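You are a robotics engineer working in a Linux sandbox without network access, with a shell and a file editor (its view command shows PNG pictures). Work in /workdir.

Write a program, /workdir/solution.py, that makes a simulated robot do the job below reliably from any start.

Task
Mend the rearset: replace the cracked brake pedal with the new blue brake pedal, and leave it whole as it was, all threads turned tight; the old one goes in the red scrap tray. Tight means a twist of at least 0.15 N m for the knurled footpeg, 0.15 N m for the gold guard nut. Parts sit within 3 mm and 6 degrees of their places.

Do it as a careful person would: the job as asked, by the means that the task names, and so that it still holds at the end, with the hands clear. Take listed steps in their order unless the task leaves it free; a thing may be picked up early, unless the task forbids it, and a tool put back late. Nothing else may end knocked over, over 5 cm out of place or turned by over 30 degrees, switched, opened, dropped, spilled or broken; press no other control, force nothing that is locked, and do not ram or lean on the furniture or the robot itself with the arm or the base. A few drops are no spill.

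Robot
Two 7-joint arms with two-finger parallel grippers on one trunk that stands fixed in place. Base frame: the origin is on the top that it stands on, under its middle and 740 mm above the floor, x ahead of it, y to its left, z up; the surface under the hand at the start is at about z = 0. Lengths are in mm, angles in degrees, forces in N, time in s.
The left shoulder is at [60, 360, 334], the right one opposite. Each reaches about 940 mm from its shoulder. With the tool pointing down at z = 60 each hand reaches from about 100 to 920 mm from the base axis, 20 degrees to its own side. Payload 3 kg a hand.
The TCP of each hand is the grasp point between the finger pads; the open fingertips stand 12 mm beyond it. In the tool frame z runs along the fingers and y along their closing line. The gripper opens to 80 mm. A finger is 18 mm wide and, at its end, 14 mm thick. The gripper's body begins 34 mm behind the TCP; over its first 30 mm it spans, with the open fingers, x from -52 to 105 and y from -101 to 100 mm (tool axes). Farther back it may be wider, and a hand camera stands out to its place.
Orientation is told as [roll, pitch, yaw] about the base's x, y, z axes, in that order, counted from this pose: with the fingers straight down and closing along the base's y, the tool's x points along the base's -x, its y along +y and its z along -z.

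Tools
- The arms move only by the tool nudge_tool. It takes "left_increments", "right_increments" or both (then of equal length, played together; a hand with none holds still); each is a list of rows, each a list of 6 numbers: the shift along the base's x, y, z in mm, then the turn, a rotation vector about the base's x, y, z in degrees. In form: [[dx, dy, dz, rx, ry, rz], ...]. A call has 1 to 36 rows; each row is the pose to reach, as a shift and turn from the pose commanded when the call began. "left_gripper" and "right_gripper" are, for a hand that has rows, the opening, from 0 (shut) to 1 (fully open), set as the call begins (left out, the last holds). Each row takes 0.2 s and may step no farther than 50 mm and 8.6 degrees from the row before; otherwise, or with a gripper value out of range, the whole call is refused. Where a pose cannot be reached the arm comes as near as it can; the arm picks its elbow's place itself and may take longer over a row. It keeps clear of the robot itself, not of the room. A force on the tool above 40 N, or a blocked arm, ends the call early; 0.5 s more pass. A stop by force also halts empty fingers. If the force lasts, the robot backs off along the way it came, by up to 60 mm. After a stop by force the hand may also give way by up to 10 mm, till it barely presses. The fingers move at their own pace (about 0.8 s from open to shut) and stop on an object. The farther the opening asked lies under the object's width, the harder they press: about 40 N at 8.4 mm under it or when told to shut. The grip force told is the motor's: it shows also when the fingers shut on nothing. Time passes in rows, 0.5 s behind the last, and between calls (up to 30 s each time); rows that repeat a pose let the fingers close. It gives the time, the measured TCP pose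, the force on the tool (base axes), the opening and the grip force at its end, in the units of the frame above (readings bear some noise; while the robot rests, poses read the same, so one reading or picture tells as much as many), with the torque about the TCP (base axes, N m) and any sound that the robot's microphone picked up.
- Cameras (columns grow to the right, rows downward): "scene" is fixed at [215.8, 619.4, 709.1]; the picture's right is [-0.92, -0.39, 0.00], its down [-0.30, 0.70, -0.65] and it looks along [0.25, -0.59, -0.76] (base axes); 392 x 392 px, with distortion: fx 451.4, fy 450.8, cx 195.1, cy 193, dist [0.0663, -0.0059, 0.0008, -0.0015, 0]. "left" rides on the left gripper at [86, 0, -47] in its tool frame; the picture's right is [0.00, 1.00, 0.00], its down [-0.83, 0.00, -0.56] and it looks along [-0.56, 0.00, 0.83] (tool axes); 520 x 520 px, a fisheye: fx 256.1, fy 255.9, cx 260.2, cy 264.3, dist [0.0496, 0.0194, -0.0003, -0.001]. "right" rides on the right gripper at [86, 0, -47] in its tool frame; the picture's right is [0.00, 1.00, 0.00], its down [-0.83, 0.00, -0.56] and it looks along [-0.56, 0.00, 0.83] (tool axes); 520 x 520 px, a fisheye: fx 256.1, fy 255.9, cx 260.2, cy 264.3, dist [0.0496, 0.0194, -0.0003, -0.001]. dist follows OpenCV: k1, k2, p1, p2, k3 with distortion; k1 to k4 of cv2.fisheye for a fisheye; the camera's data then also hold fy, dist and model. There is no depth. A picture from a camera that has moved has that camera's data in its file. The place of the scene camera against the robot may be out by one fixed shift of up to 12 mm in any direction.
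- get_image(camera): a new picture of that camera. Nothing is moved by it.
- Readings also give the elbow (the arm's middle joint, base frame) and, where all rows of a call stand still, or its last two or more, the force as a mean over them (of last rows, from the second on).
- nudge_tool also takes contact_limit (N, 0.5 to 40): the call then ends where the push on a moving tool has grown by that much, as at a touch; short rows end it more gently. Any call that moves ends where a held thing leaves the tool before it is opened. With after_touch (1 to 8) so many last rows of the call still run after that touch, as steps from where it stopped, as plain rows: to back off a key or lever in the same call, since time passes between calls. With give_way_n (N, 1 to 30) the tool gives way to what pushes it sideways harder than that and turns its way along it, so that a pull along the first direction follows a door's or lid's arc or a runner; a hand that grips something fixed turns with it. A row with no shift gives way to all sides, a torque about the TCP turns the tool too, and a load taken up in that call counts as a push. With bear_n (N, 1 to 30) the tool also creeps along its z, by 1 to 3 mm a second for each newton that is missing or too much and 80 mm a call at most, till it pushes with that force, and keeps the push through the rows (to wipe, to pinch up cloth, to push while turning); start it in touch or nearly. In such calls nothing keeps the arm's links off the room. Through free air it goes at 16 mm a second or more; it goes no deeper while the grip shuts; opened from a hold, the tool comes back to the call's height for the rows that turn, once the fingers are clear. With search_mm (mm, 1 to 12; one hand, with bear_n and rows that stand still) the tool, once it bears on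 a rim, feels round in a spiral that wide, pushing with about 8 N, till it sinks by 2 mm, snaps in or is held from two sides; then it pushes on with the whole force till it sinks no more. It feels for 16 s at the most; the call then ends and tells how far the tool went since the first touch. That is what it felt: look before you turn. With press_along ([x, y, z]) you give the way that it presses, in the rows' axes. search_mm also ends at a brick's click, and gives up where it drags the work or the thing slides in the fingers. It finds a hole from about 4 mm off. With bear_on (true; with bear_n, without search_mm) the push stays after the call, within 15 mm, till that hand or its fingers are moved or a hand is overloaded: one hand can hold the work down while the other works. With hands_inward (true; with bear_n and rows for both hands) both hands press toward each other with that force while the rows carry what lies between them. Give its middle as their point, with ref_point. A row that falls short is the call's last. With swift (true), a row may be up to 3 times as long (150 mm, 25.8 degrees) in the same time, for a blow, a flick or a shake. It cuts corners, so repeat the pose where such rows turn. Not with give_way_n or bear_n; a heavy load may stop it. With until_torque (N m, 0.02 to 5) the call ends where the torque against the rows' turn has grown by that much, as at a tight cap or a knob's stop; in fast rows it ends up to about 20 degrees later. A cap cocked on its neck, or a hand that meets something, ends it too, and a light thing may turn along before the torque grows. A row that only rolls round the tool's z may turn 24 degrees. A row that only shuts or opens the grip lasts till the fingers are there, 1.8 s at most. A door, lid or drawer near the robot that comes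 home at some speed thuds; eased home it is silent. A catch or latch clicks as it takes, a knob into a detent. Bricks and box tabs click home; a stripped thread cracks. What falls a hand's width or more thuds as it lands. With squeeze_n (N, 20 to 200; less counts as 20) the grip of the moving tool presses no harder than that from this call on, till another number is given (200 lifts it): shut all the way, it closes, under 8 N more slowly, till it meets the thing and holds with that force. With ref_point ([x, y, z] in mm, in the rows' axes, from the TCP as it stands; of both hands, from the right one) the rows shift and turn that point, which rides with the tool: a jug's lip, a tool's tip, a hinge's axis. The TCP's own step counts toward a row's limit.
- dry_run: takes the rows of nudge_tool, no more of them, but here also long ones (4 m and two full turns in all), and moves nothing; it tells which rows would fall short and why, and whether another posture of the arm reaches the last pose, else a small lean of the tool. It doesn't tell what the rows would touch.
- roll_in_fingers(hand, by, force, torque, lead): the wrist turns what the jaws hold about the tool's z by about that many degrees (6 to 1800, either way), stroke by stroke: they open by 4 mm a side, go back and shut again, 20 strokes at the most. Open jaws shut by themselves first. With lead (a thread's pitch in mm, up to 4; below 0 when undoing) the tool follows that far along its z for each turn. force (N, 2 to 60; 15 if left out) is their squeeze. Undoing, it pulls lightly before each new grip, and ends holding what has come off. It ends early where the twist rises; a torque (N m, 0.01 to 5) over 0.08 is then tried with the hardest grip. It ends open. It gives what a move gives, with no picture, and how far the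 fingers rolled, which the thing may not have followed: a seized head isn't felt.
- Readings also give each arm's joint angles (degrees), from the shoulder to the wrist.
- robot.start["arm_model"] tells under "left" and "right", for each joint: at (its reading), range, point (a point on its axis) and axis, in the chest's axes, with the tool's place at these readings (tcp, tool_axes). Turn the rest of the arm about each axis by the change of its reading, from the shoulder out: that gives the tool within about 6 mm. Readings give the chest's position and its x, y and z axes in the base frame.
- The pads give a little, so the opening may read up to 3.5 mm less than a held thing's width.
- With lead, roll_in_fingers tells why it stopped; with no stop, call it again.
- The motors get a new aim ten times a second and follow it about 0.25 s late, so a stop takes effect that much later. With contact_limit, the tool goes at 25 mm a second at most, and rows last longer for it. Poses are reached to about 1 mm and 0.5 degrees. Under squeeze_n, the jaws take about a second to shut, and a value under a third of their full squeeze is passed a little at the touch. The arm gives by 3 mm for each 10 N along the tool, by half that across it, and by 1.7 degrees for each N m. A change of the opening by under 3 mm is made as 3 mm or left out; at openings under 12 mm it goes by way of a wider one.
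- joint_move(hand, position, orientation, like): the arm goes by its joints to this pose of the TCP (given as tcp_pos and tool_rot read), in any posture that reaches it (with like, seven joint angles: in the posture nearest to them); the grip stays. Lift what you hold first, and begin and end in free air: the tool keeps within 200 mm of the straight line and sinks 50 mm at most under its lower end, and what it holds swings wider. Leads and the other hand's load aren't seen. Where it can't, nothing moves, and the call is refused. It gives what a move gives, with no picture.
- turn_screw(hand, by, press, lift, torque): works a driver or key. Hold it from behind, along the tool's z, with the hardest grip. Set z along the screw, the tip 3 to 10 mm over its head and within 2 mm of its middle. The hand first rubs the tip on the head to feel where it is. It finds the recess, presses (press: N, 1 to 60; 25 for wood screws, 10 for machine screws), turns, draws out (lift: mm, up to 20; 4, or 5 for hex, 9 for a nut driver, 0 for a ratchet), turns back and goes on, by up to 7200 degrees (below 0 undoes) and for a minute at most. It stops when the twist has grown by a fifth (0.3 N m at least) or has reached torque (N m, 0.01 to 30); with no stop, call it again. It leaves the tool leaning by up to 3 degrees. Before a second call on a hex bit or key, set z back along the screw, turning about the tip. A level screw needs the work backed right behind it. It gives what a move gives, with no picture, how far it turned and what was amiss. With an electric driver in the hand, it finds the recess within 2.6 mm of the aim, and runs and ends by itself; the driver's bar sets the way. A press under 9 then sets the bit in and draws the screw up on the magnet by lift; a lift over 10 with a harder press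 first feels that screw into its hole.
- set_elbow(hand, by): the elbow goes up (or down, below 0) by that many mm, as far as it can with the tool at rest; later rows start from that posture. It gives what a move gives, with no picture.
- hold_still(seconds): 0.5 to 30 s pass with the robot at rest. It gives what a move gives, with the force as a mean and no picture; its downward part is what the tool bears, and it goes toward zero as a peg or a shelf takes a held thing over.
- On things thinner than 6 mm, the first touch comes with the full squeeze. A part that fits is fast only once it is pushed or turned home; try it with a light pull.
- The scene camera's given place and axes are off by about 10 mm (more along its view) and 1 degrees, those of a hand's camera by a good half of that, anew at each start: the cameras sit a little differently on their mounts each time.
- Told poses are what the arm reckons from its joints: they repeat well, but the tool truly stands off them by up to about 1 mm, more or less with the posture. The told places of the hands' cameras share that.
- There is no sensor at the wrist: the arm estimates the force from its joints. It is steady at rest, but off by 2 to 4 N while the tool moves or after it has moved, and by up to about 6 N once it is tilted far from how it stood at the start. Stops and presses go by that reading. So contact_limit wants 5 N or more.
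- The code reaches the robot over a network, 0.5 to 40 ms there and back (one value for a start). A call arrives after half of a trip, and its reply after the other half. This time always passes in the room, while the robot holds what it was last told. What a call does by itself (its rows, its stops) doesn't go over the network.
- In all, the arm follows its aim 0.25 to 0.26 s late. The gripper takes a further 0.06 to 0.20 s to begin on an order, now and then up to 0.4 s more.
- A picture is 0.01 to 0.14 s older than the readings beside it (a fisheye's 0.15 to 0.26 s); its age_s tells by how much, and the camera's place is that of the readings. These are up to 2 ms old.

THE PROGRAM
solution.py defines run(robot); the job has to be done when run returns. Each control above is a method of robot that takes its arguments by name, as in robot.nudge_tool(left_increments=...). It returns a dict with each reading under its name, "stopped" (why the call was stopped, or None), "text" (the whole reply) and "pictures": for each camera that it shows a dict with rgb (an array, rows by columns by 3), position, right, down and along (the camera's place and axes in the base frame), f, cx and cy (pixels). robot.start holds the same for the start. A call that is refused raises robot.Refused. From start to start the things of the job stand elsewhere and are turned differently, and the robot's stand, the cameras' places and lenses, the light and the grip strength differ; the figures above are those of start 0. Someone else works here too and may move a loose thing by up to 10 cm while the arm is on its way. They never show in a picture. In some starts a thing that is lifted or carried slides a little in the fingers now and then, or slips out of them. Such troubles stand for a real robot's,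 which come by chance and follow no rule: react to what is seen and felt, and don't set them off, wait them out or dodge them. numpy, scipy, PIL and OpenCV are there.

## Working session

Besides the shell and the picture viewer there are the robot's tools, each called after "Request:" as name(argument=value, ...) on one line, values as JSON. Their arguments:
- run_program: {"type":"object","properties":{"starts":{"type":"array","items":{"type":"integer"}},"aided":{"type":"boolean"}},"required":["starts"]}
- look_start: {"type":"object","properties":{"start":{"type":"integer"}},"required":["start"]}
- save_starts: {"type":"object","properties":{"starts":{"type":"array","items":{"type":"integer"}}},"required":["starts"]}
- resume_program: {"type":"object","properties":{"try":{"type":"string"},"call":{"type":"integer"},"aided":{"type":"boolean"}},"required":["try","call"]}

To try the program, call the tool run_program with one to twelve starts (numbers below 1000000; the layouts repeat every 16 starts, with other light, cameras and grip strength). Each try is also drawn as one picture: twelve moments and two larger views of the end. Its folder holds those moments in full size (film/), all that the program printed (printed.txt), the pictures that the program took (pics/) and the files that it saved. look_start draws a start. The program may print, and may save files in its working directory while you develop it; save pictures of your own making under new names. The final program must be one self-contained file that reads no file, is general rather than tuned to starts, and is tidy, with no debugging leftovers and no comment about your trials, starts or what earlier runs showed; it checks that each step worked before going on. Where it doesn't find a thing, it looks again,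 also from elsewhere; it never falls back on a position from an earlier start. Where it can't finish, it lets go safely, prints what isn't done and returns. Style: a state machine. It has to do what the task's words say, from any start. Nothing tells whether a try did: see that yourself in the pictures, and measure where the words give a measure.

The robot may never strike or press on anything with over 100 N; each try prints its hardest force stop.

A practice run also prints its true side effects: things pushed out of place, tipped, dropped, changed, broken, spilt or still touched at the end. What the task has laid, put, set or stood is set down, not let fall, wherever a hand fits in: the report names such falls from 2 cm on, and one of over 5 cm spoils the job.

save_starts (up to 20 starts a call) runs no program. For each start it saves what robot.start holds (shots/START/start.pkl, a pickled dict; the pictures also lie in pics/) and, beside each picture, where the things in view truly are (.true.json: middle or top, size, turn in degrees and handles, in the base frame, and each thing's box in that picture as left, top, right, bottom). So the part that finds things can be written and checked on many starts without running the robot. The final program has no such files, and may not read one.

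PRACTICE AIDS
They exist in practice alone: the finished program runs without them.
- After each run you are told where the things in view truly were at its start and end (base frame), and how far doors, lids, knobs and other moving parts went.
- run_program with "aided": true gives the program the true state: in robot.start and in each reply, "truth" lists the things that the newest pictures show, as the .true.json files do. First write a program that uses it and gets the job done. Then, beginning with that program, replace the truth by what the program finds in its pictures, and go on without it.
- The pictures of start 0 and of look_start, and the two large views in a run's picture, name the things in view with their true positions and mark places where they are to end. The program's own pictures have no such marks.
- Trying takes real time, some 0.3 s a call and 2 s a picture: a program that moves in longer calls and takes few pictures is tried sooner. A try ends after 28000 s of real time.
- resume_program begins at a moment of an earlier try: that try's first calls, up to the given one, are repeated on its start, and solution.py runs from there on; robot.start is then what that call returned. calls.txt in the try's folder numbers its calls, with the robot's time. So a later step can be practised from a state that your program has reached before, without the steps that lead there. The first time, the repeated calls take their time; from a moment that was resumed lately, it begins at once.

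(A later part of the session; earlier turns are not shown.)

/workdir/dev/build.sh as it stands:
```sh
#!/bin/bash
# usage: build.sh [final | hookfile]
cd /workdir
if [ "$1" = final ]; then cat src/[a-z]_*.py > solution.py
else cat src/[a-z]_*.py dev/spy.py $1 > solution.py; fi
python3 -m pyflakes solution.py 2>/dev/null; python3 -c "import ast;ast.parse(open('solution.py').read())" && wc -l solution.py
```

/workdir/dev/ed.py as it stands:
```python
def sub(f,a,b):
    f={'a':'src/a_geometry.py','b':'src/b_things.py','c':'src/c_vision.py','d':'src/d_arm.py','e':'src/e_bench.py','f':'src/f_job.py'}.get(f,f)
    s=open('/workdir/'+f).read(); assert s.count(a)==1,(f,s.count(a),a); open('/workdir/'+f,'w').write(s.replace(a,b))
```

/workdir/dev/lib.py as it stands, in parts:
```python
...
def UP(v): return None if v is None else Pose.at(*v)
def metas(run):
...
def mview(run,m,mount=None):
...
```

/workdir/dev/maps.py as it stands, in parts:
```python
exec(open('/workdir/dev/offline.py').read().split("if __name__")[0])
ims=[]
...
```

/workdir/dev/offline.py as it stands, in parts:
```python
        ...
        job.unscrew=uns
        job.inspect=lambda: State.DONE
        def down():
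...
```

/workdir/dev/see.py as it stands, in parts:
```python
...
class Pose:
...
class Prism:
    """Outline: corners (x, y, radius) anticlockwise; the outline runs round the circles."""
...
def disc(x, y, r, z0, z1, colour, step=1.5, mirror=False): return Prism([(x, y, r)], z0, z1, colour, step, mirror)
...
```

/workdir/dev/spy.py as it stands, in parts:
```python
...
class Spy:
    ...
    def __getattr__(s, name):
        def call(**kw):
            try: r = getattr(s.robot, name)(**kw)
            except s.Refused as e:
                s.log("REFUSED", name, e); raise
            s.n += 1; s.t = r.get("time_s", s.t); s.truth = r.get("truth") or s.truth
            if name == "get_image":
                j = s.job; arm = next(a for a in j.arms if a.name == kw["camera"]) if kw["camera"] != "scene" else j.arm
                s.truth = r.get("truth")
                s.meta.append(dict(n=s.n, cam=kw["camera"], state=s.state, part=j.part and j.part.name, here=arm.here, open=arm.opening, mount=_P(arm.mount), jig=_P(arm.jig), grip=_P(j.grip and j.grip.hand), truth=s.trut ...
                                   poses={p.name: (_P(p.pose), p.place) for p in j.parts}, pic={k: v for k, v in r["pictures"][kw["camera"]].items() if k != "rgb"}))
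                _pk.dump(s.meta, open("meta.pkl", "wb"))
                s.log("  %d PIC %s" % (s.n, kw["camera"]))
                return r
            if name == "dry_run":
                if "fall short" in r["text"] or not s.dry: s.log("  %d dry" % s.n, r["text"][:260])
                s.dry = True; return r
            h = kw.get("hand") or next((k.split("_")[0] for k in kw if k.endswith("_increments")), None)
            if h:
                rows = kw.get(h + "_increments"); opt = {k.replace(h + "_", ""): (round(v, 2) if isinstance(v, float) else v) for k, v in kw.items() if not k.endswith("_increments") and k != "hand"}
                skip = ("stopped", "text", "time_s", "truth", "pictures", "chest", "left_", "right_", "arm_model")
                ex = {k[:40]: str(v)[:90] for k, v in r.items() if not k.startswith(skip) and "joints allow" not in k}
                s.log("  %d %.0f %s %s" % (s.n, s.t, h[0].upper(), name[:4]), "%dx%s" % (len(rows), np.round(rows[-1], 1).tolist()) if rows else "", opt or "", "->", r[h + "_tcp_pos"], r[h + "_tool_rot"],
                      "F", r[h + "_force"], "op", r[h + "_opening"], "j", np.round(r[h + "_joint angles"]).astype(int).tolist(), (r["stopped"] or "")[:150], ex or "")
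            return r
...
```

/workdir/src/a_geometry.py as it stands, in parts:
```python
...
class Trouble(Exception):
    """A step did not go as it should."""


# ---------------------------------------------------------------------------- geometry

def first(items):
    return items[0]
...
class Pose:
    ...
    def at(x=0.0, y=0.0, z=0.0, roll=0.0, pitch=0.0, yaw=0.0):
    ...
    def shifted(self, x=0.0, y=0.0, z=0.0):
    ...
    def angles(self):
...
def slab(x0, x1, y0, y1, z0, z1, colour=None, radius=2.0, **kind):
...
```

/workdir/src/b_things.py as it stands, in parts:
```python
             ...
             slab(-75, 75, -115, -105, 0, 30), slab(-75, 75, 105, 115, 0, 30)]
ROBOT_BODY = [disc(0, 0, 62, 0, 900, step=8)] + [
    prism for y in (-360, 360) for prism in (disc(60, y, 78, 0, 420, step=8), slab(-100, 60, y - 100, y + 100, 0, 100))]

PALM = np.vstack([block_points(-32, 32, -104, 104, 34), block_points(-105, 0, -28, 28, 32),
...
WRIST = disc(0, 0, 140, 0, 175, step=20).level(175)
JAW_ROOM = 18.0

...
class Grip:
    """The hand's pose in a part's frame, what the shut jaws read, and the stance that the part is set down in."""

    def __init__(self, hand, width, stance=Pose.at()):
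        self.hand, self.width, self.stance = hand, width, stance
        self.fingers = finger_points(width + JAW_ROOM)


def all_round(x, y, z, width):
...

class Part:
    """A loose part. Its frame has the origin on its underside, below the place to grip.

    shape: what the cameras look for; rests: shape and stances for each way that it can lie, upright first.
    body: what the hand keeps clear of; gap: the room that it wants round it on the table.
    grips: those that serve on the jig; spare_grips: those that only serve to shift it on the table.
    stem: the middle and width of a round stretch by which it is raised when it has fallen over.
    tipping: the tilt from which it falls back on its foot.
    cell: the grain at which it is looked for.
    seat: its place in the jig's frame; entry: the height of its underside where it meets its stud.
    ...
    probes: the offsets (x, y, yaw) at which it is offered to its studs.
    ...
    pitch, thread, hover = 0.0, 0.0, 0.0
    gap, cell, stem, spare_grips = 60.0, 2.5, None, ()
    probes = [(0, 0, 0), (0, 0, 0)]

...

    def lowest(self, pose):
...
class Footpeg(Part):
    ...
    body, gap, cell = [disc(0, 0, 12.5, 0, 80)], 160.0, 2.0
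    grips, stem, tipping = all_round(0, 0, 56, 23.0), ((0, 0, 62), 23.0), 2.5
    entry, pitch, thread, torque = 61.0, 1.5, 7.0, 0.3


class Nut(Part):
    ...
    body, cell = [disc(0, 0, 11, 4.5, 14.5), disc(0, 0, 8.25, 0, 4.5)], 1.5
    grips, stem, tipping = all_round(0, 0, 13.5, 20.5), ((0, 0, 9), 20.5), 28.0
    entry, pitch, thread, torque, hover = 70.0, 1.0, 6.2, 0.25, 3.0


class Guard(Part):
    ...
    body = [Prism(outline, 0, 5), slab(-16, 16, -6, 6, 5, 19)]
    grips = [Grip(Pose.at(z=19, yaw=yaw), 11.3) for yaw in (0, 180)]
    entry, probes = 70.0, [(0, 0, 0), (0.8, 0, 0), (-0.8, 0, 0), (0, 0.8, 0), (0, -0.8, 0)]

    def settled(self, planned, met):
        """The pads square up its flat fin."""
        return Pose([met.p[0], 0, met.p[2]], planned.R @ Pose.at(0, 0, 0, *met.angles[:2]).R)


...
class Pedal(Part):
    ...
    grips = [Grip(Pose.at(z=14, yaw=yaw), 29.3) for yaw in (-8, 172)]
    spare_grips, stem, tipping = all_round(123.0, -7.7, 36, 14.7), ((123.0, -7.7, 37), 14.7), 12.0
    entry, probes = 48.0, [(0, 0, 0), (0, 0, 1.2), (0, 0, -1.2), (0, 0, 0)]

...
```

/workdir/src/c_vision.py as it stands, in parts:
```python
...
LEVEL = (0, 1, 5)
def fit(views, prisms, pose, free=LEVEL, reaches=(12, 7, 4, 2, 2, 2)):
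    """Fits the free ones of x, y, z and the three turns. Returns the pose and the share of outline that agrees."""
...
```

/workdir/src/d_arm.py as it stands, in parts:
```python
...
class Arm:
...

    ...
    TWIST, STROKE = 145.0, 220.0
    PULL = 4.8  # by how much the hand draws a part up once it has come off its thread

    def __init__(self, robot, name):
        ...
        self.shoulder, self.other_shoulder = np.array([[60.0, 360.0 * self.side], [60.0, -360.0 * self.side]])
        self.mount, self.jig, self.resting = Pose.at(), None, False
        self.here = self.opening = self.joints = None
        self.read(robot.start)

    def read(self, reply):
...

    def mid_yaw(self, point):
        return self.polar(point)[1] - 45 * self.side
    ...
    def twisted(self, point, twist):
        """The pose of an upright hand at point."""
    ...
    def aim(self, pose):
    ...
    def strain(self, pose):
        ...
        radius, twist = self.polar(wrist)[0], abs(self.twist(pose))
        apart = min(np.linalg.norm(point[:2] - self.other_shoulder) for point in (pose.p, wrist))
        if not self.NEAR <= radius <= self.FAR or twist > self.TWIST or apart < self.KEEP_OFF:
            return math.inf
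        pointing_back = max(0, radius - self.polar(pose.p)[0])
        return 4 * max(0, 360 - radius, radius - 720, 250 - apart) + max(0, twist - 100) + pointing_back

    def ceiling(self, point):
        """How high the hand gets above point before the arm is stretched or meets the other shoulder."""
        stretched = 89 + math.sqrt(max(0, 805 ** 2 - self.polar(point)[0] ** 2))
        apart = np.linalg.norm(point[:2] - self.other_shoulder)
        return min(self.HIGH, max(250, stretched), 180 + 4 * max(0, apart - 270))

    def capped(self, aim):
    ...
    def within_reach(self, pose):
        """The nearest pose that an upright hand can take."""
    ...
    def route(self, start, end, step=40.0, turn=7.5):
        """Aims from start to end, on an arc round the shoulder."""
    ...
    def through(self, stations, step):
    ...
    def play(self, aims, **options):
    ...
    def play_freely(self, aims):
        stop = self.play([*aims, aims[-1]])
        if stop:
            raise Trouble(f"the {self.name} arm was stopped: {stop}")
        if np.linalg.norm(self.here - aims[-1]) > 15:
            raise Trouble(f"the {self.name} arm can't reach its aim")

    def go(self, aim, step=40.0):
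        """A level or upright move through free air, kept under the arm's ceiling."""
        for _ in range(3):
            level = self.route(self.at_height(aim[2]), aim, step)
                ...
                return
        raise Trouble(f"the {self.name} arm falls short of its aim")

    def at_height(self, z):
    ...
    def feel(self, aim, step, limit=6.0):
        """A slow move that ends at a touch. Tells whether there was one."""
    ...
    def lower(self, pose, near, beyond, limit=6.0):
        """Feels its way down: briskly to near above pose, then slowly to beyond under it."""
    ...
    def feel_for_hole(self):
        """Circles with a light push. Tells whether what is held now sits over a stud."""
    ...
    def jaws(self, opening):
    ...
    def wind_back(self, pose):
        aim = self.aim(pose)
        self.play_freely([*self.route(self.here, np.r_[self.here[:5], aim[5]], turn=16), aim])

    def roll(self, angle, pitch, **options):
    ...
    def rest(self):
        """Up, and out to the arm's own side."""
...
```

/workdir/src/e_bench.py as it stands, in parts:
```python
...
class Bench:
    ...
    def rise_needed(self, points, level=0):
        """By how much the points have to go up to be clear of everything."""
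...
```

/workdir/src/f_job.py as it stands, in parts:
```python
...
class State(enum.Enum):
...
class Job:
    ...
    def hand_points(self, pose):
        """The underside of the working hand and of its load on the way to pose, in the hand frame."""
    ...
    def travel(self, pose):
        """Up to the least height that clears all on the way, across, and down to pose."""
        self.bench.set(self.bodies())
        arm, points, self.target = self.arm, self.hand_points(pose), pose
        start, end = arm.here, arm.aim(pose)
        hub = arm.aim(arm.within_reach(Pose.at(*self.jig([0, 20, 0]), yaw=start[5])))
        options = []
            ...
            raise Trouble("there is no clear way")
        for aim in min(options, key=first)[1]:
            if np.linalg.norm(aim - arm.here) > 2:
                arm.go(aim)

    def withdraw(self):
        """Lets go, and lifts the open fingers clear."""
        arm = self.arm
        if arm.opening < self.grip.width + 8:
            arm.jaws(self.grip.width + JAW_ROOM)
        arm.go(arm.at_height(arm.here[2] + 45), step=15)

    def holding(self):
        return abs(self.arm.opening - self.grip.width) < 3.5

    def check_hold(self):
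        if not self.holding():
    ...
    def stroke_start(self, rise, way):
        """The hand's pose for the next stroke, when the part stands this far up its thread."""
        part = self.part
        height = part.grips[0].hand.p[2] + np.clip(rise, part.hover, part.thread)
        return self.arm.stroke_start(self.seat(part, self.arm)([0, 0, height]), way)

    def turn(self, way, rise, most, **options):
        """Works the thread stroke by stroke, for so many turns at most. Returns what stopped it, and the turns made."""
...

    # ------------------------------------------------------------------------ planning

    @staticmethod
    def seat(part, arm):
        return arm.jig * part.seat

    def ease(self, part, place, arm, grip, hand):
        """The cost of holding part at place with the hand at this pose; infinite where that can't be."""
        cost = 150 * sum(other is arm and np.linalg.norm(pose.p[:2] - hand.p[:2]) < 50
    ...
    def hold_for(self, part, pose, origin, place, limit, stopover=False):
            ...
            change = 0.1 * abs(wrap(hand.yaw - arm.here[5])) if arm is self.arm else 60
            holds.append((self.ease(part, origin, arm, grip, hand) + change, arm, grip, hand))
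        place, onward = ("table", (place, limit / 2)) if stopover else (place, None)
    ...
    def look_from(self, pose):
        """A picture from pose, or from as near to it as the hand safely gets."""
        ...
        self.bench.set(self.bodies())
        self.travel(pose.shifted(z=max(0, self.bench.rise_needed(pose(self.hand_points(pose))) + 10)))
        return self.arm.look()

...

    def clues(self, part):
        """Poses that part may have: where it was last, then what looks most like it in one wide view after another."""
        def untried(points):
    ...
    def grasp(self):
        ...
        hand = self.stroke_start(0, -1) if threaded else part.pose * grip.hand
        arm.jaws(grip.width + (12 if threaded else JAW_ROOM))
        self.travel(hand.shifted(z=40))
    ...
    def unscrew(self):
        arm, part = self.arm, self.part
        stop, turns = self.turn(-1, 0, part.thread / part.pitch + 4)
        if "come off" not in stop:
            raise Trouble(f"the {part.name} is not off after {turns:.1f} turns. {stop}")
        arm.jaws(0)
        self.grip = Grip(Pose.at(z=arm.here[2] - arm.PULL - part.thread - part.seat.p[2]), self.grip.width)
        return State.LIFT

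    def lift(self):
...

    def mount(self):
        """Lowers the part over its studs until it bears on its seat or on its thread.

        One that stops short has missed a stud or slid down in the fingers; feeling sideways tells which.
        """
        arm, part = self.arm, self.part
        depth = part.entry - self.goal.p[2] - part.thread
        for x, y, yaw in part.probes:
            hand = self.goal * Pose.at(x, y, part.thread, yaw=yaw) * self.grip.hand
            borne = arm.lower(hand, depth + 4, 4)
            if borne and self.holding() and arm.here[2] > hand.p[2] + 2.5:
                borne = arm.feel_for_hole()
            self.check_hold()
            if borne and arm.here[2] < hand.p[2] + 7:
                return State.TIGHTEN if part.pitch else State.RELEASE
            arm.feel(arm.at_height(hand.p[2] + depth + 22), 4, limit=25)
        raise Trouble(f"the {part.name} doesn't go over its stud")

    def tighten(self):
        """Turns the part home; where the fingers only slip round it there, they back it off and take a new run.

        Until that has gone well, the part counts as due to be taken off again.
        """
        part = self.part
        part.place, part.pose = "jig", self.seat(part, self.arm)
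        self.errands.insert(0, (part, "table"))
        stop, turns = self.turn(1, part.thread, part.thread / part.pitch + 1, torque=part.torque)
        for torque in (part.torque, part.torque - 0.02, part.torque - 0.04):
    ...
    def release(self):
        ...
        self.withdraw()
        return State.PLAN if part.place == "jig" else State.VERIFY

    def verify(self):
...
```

View /tmp/m.png

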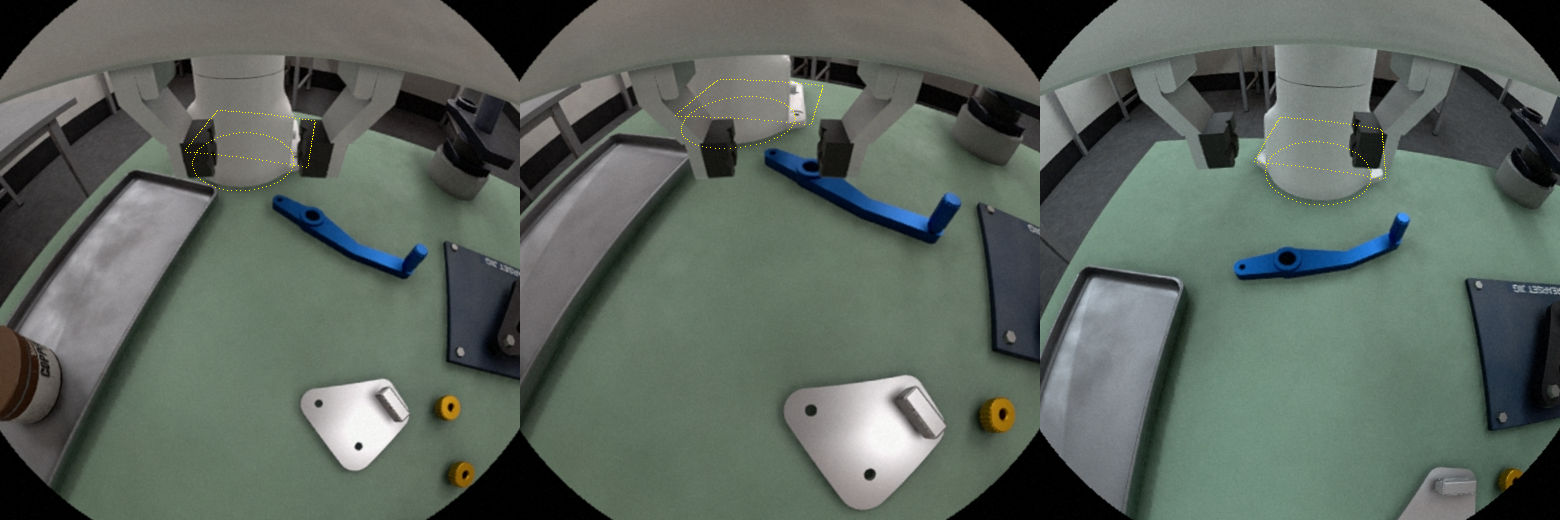

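```bash
cd /workdir && cat > /tmp/e3.py <<'EOF'
exec(open('dev/ed.py').read())
sub('a','''    """A step did not go as it should."""
''','''    """A step did not go as it should."""


class OutOfReach(Trouble):
    """The hand has stopped short of its aim without touching anything."""
''')
# things
sub('b','''ROBOT_BODY = [disc(0, 0, 62, 0, 900, step=8)] + [
    prism for y in (-360, 360) for prism in (disc(60, y, 78, 0, 420, step=8), slab(-100, 60, y - 100, y + 100, 0, 100))]
''','''ROBOT_BODY = [disc(0, 0, 62, 0, 900, step=8), *(disc(60, y, 78, 0, 420, step=8) for y in (-360, 360)),
              *(Prism([(60, y, 80), (88, y + 85, 20), (-80, y + 85, 20), (-80, y - 85, 20), (88, y - 85, 20)], 0, 100)
                for y in (-360, 360))]
''')
sub('b','''    """The hand's pose in a part's frame, what the shut jaws read, and the stance that the part is set down in."""

    def __init__(self, hand, width, stance=Pose.at()):
        self.hand, self.width, self.stance = hand, width, stance
''','''    """The hand's pose in a part's frame, what the shut jaws read, and the stance that the part is set down in."""

    def __init__(self, hand, width, stance=Pose.at(), cost=0):
        self.hand, self.width, self.stance, self.cost = hand, width, stance, cost
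''')
sub('b','''class Part:
''','''def leaning(grips):
    """The same grips for where an upright hand can't get."""
    return [Grip(grip.hand.shifted(z=2.5) * Pose.at(pitch=30), grip.width, cost=400) for grip in grips]


class Part:
''')
sub('b','''    gap, cell, stem, spare_grips = 60.0, 2.5, None, ()
''','''    gap, cell, stem = 60.0, 2.5, None
''')
sub('b','''((0, 0, 62), 23.0), 2.5
''','''((0, 0, 62), 23.0), 2.5
    spare_grips = leaning(grips)
''')
sub('b','''((0, 0, 9), 20.5), 28.0
''','''((0, 0, 9), 20.5), 28.0
    spare_grips = leaning(grips)
''')
sub('b','''for yaw in (0, 180)]
''','''for yaw in (0, 180)]
    spare_grips = leaning(grips)
''')
sub('b','''        return Pose([met.p[0], 0, met.p[2]], planned.R @ Pose.at(0, 0, 0, *met.angles[:2]).R)
''','''        return Pose.at(met.p[0], 0, met.p[2], *met.angles[:2], planned.yaw)
''')
sub('b','''    spare_grips, stem, tipping = all_round(123.0, -7.7, 36, 14.7), ((123.0, -7.7, 37), 14.7), 12.0
''','''    toe_grips, stem, tipping = all_round(123.0, -7.7, 36, 14.7), ((123.0, -7.7, 37), 14.7), 12.0
    spare_grips = toe_grips + leaning(grips + toe_grips)
''')
# arm
sub('d','''    PULL = 4.8  # by how much the hand draws a part up once it has come off its thread
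''','''    PULL = 6.0  # by how much the hand draws at a part to see whether it is off its thread
''')
sub('d','''        self.mount, self.jig, self.resting = Pose.at(), None, False
''','''        self.mount, self.jig, self.resting, self.pace = Pose.at(), None, False, 40.0
''')
sub('d','''        apart = min(np.linalg.norm(point[:2] - self.other_shoulder) for point in (pose.p, wrist))
''','''        apart = min(self.apart(wrist), self.apart(pose.p) + 85)
''')
sub('d','250 - apart)','270 - apart)')
sub('d','''    def mid_yaw(self''','''    def apart(self, point):
        return np.linalg.norm(point[:2] - self.other_shoulder)

    def mid_yaw(self''')
sub('d','''        apart = np.linalg.norm(point[:2] - self.other_shoulder)
        return min(self.HIGH, max(250, stretched), 180 + 4 * max(0, apart - 270))
''','''        return min(self.HIGH, max(250, stretched), 180 + 4 * max(0, self.apart(point) - 270))
''')
sub('d','''        stop = self.play([*aims, aims[-1]])
        if stop:
            raise Trouble(f"the {self.name} arm was stopped: {stop}")
        if np.linalg.norm(self.here - aims[-1]) > 15:
            raise Trouble(f"the {self.name} arm can't reach its aim")

    def go(self, aim, step=40.0):
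        """A level or upright move through free air, kept under the arm's ceiling."""
''','''        """An arm that has once run into something goes slowly from then on."""
        stop = self.play([*aims, aims[-1]])
        if stop:
            self.pace = 10.0 if "force" in stop else self.pace
            raise Trouble(f"the {self.name} arm {stop.split(';')[0]}")
        if np.linalg.norm(self.here - aims[-1]) > 15:
            raise OutOfReach(f"the {self.name} arm can't reach its aim")

    def go(self, aim, step=math.inf):
        """A level or upright move through free air, kept under the arm's ceiling."""
        step = min(step, self.pace)
''')
sub('d','''raise Trouble(f"the {self.name} arm falls short''','''raise OutOfReach(f"the {self.name} arm falls short''')
sub('d','''        self.play_freely([*self.route(self.here, np.r_[self.here[:5], aim[5]], turn=16), aim])
''','''        self.play_freely(self.route(self.here, np.r_[self.here[:5], aim[5]], turn=16))
        self.go(aim)

    def undo(self):
        """Undoes what is held by one stroke, then draws at it. Tells whether it came up."""
        start, end = self.here, self.here + [0, 0, 0, 0, 0, self.STROKE]
        drawn = [end + [0, 0, share * self.PULL, 0, 0, 0] for share in (0, 0.5, 1, 1)]
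        self.play_freely([*self.route(start, end, turn=12), *drawn])
        return self.here[2] > start[2] + 0.6 * self.PULL
''')
# job
s=open('src/f_job.py').read()
a=s.index('        hub = arm.aim('); b=s.index('        for aim in min(options')
s=s[:a]+'''        stations = [[arm.aim(arm.within_reach(Pose.at(*point[:3], yaw=yaw))) for yaw in (start[5], end[5])]
                    for point in (start, end, self.jig([0, 20, 0]))]
        options = []
        for way in ([end], *([*turn, end] for turn in stations)):
            aims = [start, *arm.through(way, 15)]
            tight, roomy = (np.array([aim[2] + self.bench.rise_needed(Pose.at(*aim)(points), level) for aim in aims])
                            for level in (0, 1))
            height = max(roomy.max() + 10 + 10 * min(4, len(self.failures)), start[2], end[2])
            if (tight < [arm.ceiling(aim) for aim in aims]).all():
                options.append((height + 10 * len(way), [np.r_[aim[:2], height, aim[3:]] for aim in [start, *way]] + [end]))
        if not options:
            raise OutOfReach("there is no clear way")
'''+s[b:]
open('src/f_job.py','w').write(s)
sub('f','''        """Up to the least height that clears all on the way, across, and down to pose."""
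''','''        """Up to the least height that clears all on the way, across, and down to pose.

        The hand turns as it goes, or at the start, at the end or above the jig, whichever lets it stay lowest.
        """
''')
sub('f','''            if np.linalg.norm(aim - arm.here) > 2:
''','''            if np.linalg.norm(arm.capped(aim) - arm.here) > 2:
''')
sub('f','''        self.travel(pose.shifted(z=max(0, self.bench.rise_needed(pose(self.hand_points(pose))) + 10)))
''','''        with contextlib.suppress(OutOfReach):
            self.travel(pose.shifted(z=max(0, self.bench.rise_needed(pose(self.hand_points(pose))) + 10)))
''')
sub('f','''arm, grip, hand) + change, arm''','''arm, grip, hand) + grip.cost + change, arm''')
sub('f','''        stop, turns = self.turn(-1, 0, part.thread / part.pitch + 4)
        if "come off" not in stop:
            raise Trouble(f"the {part.name} is not off after {turns:.1f} turns. {stop}")
        arm.jaws(0)
        self.grip = Grip(Pose.at(z=arm.here[2] - arm.PULL - part.thread - part.seat.p[2]), self.grip.width)
        return State.LIFT
''','''        lead = part.pitch * arm.STROKE / 360
        for rise in np.arange(lead, part.thread + 4 * part.pitch, lead):
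            self.check_hold()
            height = arm.here[2] - part.seat.p[2]
            if arm.undo():
                self.grip = Grip(Pose.at(z=height - part.thread + lead / 2), self.grip.width)
                return State.LIFT
            arm.jaws(self.grip.width + TURNING_ROOM)
            arm.wind_back(self.stroke_start(rise, -1))
            arm.jaws(0)
        raise Trouble(f"the {part.name} doesn't come off")
''')
sub('f','(12 if threaded else JAW_ROOM)','(TURNING_ROOM if threaded else JAW_ROOM)')
sub('b','JAW_ROOM = 18.0','JAW_ROOM, TURNING_ROOM = 18.0, 12.0')
s=open('src/f_job.py').read()
a=s.index('    def mount(self)'); b=s.index('        stop, turns = self.turn(1, part.thread')
s=s[:a]+'''    def mount(self):
        """Lowers the part over its studs until it bears on its seat or on its thread.

        A threaded part that stops short has missed its stud or slid down in the fingers; feeling sideways tells which.
        """
        arm, part = self.arm, self.part
        depth = part.entry - self.goal.p[2] - part.thread
        for x, y, yaw in part.probes:
            hand = self.goal * Pose.at(x, y, part.thread, yaw=yaw) * self.grip.hand
            touched = arm.lower(hand, depth + 4, 4)
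            if not part.pitch and 1.5 < arm.here[2] - hand.p[2] < 10:
                arm.feel(arm.at_height(hand.p[2] - 4), 1.0, limit=12)
            self.check_hold()
            if touched and (arm.here[2] < hand.p[2] + 2.5 or (part.pitch and arm.feel_for_hole())):
                return State.TIGHTEN if part.pitch else State.RELEASE
            if arm.feel(arm.at_height(hand.p[2] + depth + 22), 2, limit=20) and self.holding():
                self.leave_unfinished()
                raise Trouble(f"the {part.name} is caught on its stud")
        raise Trouble(f"the {part.name} doesn't go over its stud")

    def tighten(self):
        """Turns the part home; where the fingers only slip round it there, they back it off and take a new run."""
        part = self.part
        self.leave_unfinished()
'''+s[b:]
open('src/f_job.py','w').write(s)
sub('f','''    # ------------------------------------------------------------------------ planning

''','''    # ------------------------------------------------------------------------ planning

    def leave_unfinished(self):
        """Notes that the part is on the jig, but due to be taken off again."""
        self.part.place, self.part.pose = "jig", self.seat(self.part, self.arm)
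        self.errands.insert(0, (self.part, "table"))

''')
sub('f','''        return State.PLAN if part.place == "jig" else State.VERIFY
''','''        return State.VERIFY if part is self.new or part.place != "jig" else State.PLAN
''')
sub('f','''        part = self.part
        if part.place == "tray":
''','''        part = self.part
        if part.place == "jig":
            return State.SEARCH if self.out_of_place([part]) else State.PLAN
        if part.place == "tray":
''')
sub('f','''        arm = self.arm
        view = self.look_from(arm.twisted(self.jig([0, 10, 190]), 0) * Pose.at(20))
        for part in [self.new, self.footpeg, *self.nuts]:
            seat = self.seat(part, arm)
            pose, agreement = fit([view], part.shape, seat, LEVEL[:2], reaches=(4, 2, 2))
            if agreement < 0.15 or np.linalg.norm(pose.p - seat.p) > 3:
                print(f"The {part.name} is not to be seen in its place.")
        arm.rest()
''','''        for part in self.out_of_place([self.new, self.footpeg, *self.nuts]):
            print(f"The {part.name} is not to be seen in its place.")
        self.arm.rest()
''')
sub('f','''    def clues(self, part):
''','''    def out_of_place(self, parts):
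        """Those of the parts that a look at the jig doesn't show in their seats."""
        view = self.look_from(self.arm.twisted(self.jig([0, 10, 180]), 0) * Pose.at(20))
        amiss = []
        for part in parts:
            seat = self.seat(part, self.arm)
            pose, agreement = fit([view], part.shape, seat, LEVEL[:2], reaches=(4, 2, 2))
            if agreement < 0.15 or np.linalg.norm(pose.p - seat.p) > 3:
                amiss.append(part)
        return amiss

    def clues(self, part):
''')
sub('dev/spy.py','''"joints allow" not in k}''','''"joints allow" not in k and not k.startswith(("head pan", "stops so"))}''')
sub('dev/offline.py','''        job.inspect=''','''        job.out_of_place=lambda parts: []
        job.inspect=''')
EOF
python3 /tmp/e3.py && dev/build.sh && cat > /tmp/insp.py <<'EOF'
exec(open('/workdir/dev/lib.py').read())
new=Pedal('b','blue')
for d in sorted(glob.glob('/workdir/runs/019_*')):
    run=os.path.basename(d); M=[m for m in metas(run) if m['state']=='inspect']
    if not M: continue
    m=M[0]; v=mview(run,m); seat=UP(m['jig'])*new.seat; o=[]
    for off in (Pose.at(),Pose.at(yaw=5),Pose.at(yaw=16),Pose.at(z=5),Pose.at(z=7,pitch=10)):
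        p,a=fit([v],new.shape,seat*off,LEVEL[:2],reaches=(4,2,2)); o.append('%.2f/%.1f'%(a,np.linalg.norm(p.p-(seat*off).p)))
    print(run,*o)
EOF
python3 /tmp/insp.py
```

```text
1453 solution.py
019_start32 0.35/0.6 0.12/1.4 0.02/3.2 0.32/1.1 0.28/11.3
019_start33 0.10/1.6 0.13/1.3 0.54/1.9 0.10/3.4 0.09/3.2
019_start35 0.36/0.4 0.13/1.2 0.13/4.6 0.35/4.5 0.25/11.9
019_start37 0.57/0.6 0.20/10.4 0.07/5.9 0.42/3.0 0.21/3.2
019_start38 0.49/0.2 0.20/1.8 0.06/5.3 0.42/3.7 0.34/4.4
019_start39 0.40/0.3 0.16/1.1 0.08/4.0 0.40/2.5 0.32/9.9
019_start41 0.32/2.1 0.11/1.7 0.06/4.0 0.29/3.5 0.23/12.0
019_start43 0.40/0.6 0.12/0.9 0.11/3.6 0.37/2.3 0.30/5.2
019_start44 0.47/0.9 0.18/9.0 0.08/3.3 0.37/3.3 0.23/2.7
019_start45 0.33/0.4 0.15/2.3 0.05/2.4 0.31/1.3 0.27/11.7
```

```bash
cd /workdir && python3 dev/offline.py $(cd runs; ls -d 019_*) 017_start4 017_start8 017_start15 017_start26 2>&1 | sed -E "s/ r[0-9]+\/[0-9]+ tw-?[0-9]+\/-?[0-9]+//g; s/'//g; s/ \| / /g" | cut -c1-260
```

```text
start32 1s 236 {aflet: 26, p pan: 28, r can: 48, y can: 176, e tin: 112} L:fog>ta z142 L:gu1>ta z99 L:gu2>ta z96 L:hed>ta z239 L:crl>tr z96 L:bll>ji z87 L:hed>ji z239 L:gu2>ji z106 L:gu1>ji z106 L:fog>ji z142
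start33 2s 288 {aflet: 21, r can: 189, p pan: 48, y can: 90, e tin: 88} R:fog>ta z142 R:gu1>ta z106 R:gu2>ta z104 R:hed>ta z119 R:crl>tr z96 L:bll>ta z148 L:bll>ji z96 R:hed>ji z119 R:gu2>ji z106 R:gu1>ji z106 R:fog>ji z142
start34 2s 282 {aflet: 38, r can: 179, p pan: 26, e tin: 87, y can: 135} L:fog>ta z131 L:gu1>ta z99 L:gu2>ta z104 L:hed>ta z101 R:crl>tr z96 L:bll>ji z96 R:hed>ji z111 R:gu2>ji z106 R:gu1>ji z106 L:fog>ji z139
start35 2s 264 {aflet: 17, r can: 184, p pan: 54, y can: 135, e tin: 111} L:fog>ta z142 L:gu1>ta z99 L:gu2>ta z96 L:hed>ta z107 R:crl>tr z96 L:bll>ji z96 L:hed>ji z111 L:gu2>ji z106 L:gu1>ji z106 L:fog>ji z142
start37 2s 300 {aflet: 19, r can: 144, p pan: 26, y can: 131, e tin: 68} R:fog>ta z142 R:gu1>ta z99 R:gu2>ta z96 R:hed>ta z101 R:crl>tr z96 L:bll>ta z68 L:bll>ji z96 R:hed>ji z111 R:gu2>ji z106 R:gu1>ji z106 R:fog>ji z142
start38 1s 280 {r can: 122, aflet: 10, p pan: 63, e tin: 142, y can: 157} L:fog>ta z142 R:gu1>ta z99 R:gu2>ta z96 R:hed>ta z108 R:crl>tr z96 L:bll>ji z96 L:hed>ji z111 L:gu2>ji z106 R:gu1>ji z106 L:fog>ji z142
start39 2s 291 {aflet: 6, r can: 97, p pan: 33, y can: 88, e tin: 73} L:fog>ta z430 R:gu1>ta z97 R:gu2>ta z96 R:hed>ta z101 R:crl>tr z430 R:bll>ji z430 R:hed>ji z111 R:gu2>ji z106 R:gu1>ji z106 L:fog>ji z430
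start41 8s 276 {aflet: 23, p pan: 28, r can: 60, y can: 147, e tin: 124} L:fog>ta z142 L:gu1>ta z97 L:gu2>ta z206 L:hed>ta z111 L:crl>tr z96 L:bll>ta z180 L:bll>ji z96 L:hed>ji z111 L:gu2>ji z140 L:gu1>ji z106 L:fog>ji z142
start43 2s 323 {aflet: 13, r can: 191, p pan: 26, y can: 70, e tin: 42} L:fog>ta z142 R:gu1>ta z104 R:gu2>ta z226 R:hed>ta z101 R:crl>tr z96 L:bll>ji z96 R:hed>ji z126 R:gu2>ji z226 R:gu1>ji z106 L:fog>ji z142
start44 2s 309 {aflet: 21, r can: 116, p pan: 28, y can: 122, e tin: 54} L:fog>ta z142 R:gu1>ta z97 R:gu2>ta z96 R:hed>ta z111 R:crl>tr z96 L:bll>ta z109 L:bll>ji z96 R:hed>ji z111 R:gu2>ji z106 R:gu1>ji z106 R:fog>ji z142
start45 1s 243 {aflet: 10, p pan: 31, r can: 44, y can: 120, e tin: 70} L:fog>ta z430 L:gu1>ta z97 L:gu2>ta z96 L:hed>ta z159 L:crl>tr z96 L:bll>ji z96 L:hed>ji z159 L:gu2>ji z106 L:gu1>ji z106 L:fog>ji z430
start46 2s 285 {aflet: 12, p pan: 33, r can: 183, y can: 81, e tin: 63} L:fog>ta z142 R:gu1>ta z104 R:gu2>ta z96 R:hed>ta z111 R:crl>tr z96 L:bll>ji z96 R:hed>ji z111 R:gu2>ji z106 R:gu1>ji z106 R:fog>ji z142
start4 1s 237 {r can: 70, aflet: 9, p pan: 28, e tin: 211, y can: 221} L:fog>ta z142 L:gu1>ta z97 L:gu2>ta z104 L:hed>ta z111 L:crl>tr z96 L:bll>ji z96 L:hed>ji z111 L:gu2>ji z106 L:gu1>ji z106 L:fog>ji z142
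start8 1s 252 {aflet: 12, r can: 63, p pan: 33, y can: 135, e tin: 90} L:fog>ta z142 L:gu1>ta z97 L:gu2>ta z96 L:hed>ta z101 L:crl>tr z96 R:bll>ji z96 L:hed>ji z111 L:gu2>ji z106 L:gu1>ji z106 L:fog>ji z142
start15 2s 282 {aflet: 28, r can: 170, p pan: 26, y can: 67, e tin: 35} R:fog>ta z131 R:gu1>ta z106 R:gu2>ta z116 R:hed>ta z111 R:crl>tr z96 L:bll>ji z87 R:hed>ji z111 R:gu2>ji z116 R:gu1>ji z106 R:fog>ji z139
start26 2s 292 {aflet: 15, r can: 165, p pan: 27, y can: 141, e tin: 78} R:fog>ta z142 R:gu1>ta z97 R:gu2>ta z96 R:hed>ta z111 R:crl>tr z96 R:bll>ta z68 L:bll>ji z96 R:hed>ji z111 R:gu2>ji z106 R:gu1>ji z106 R:fog>ji z142
```

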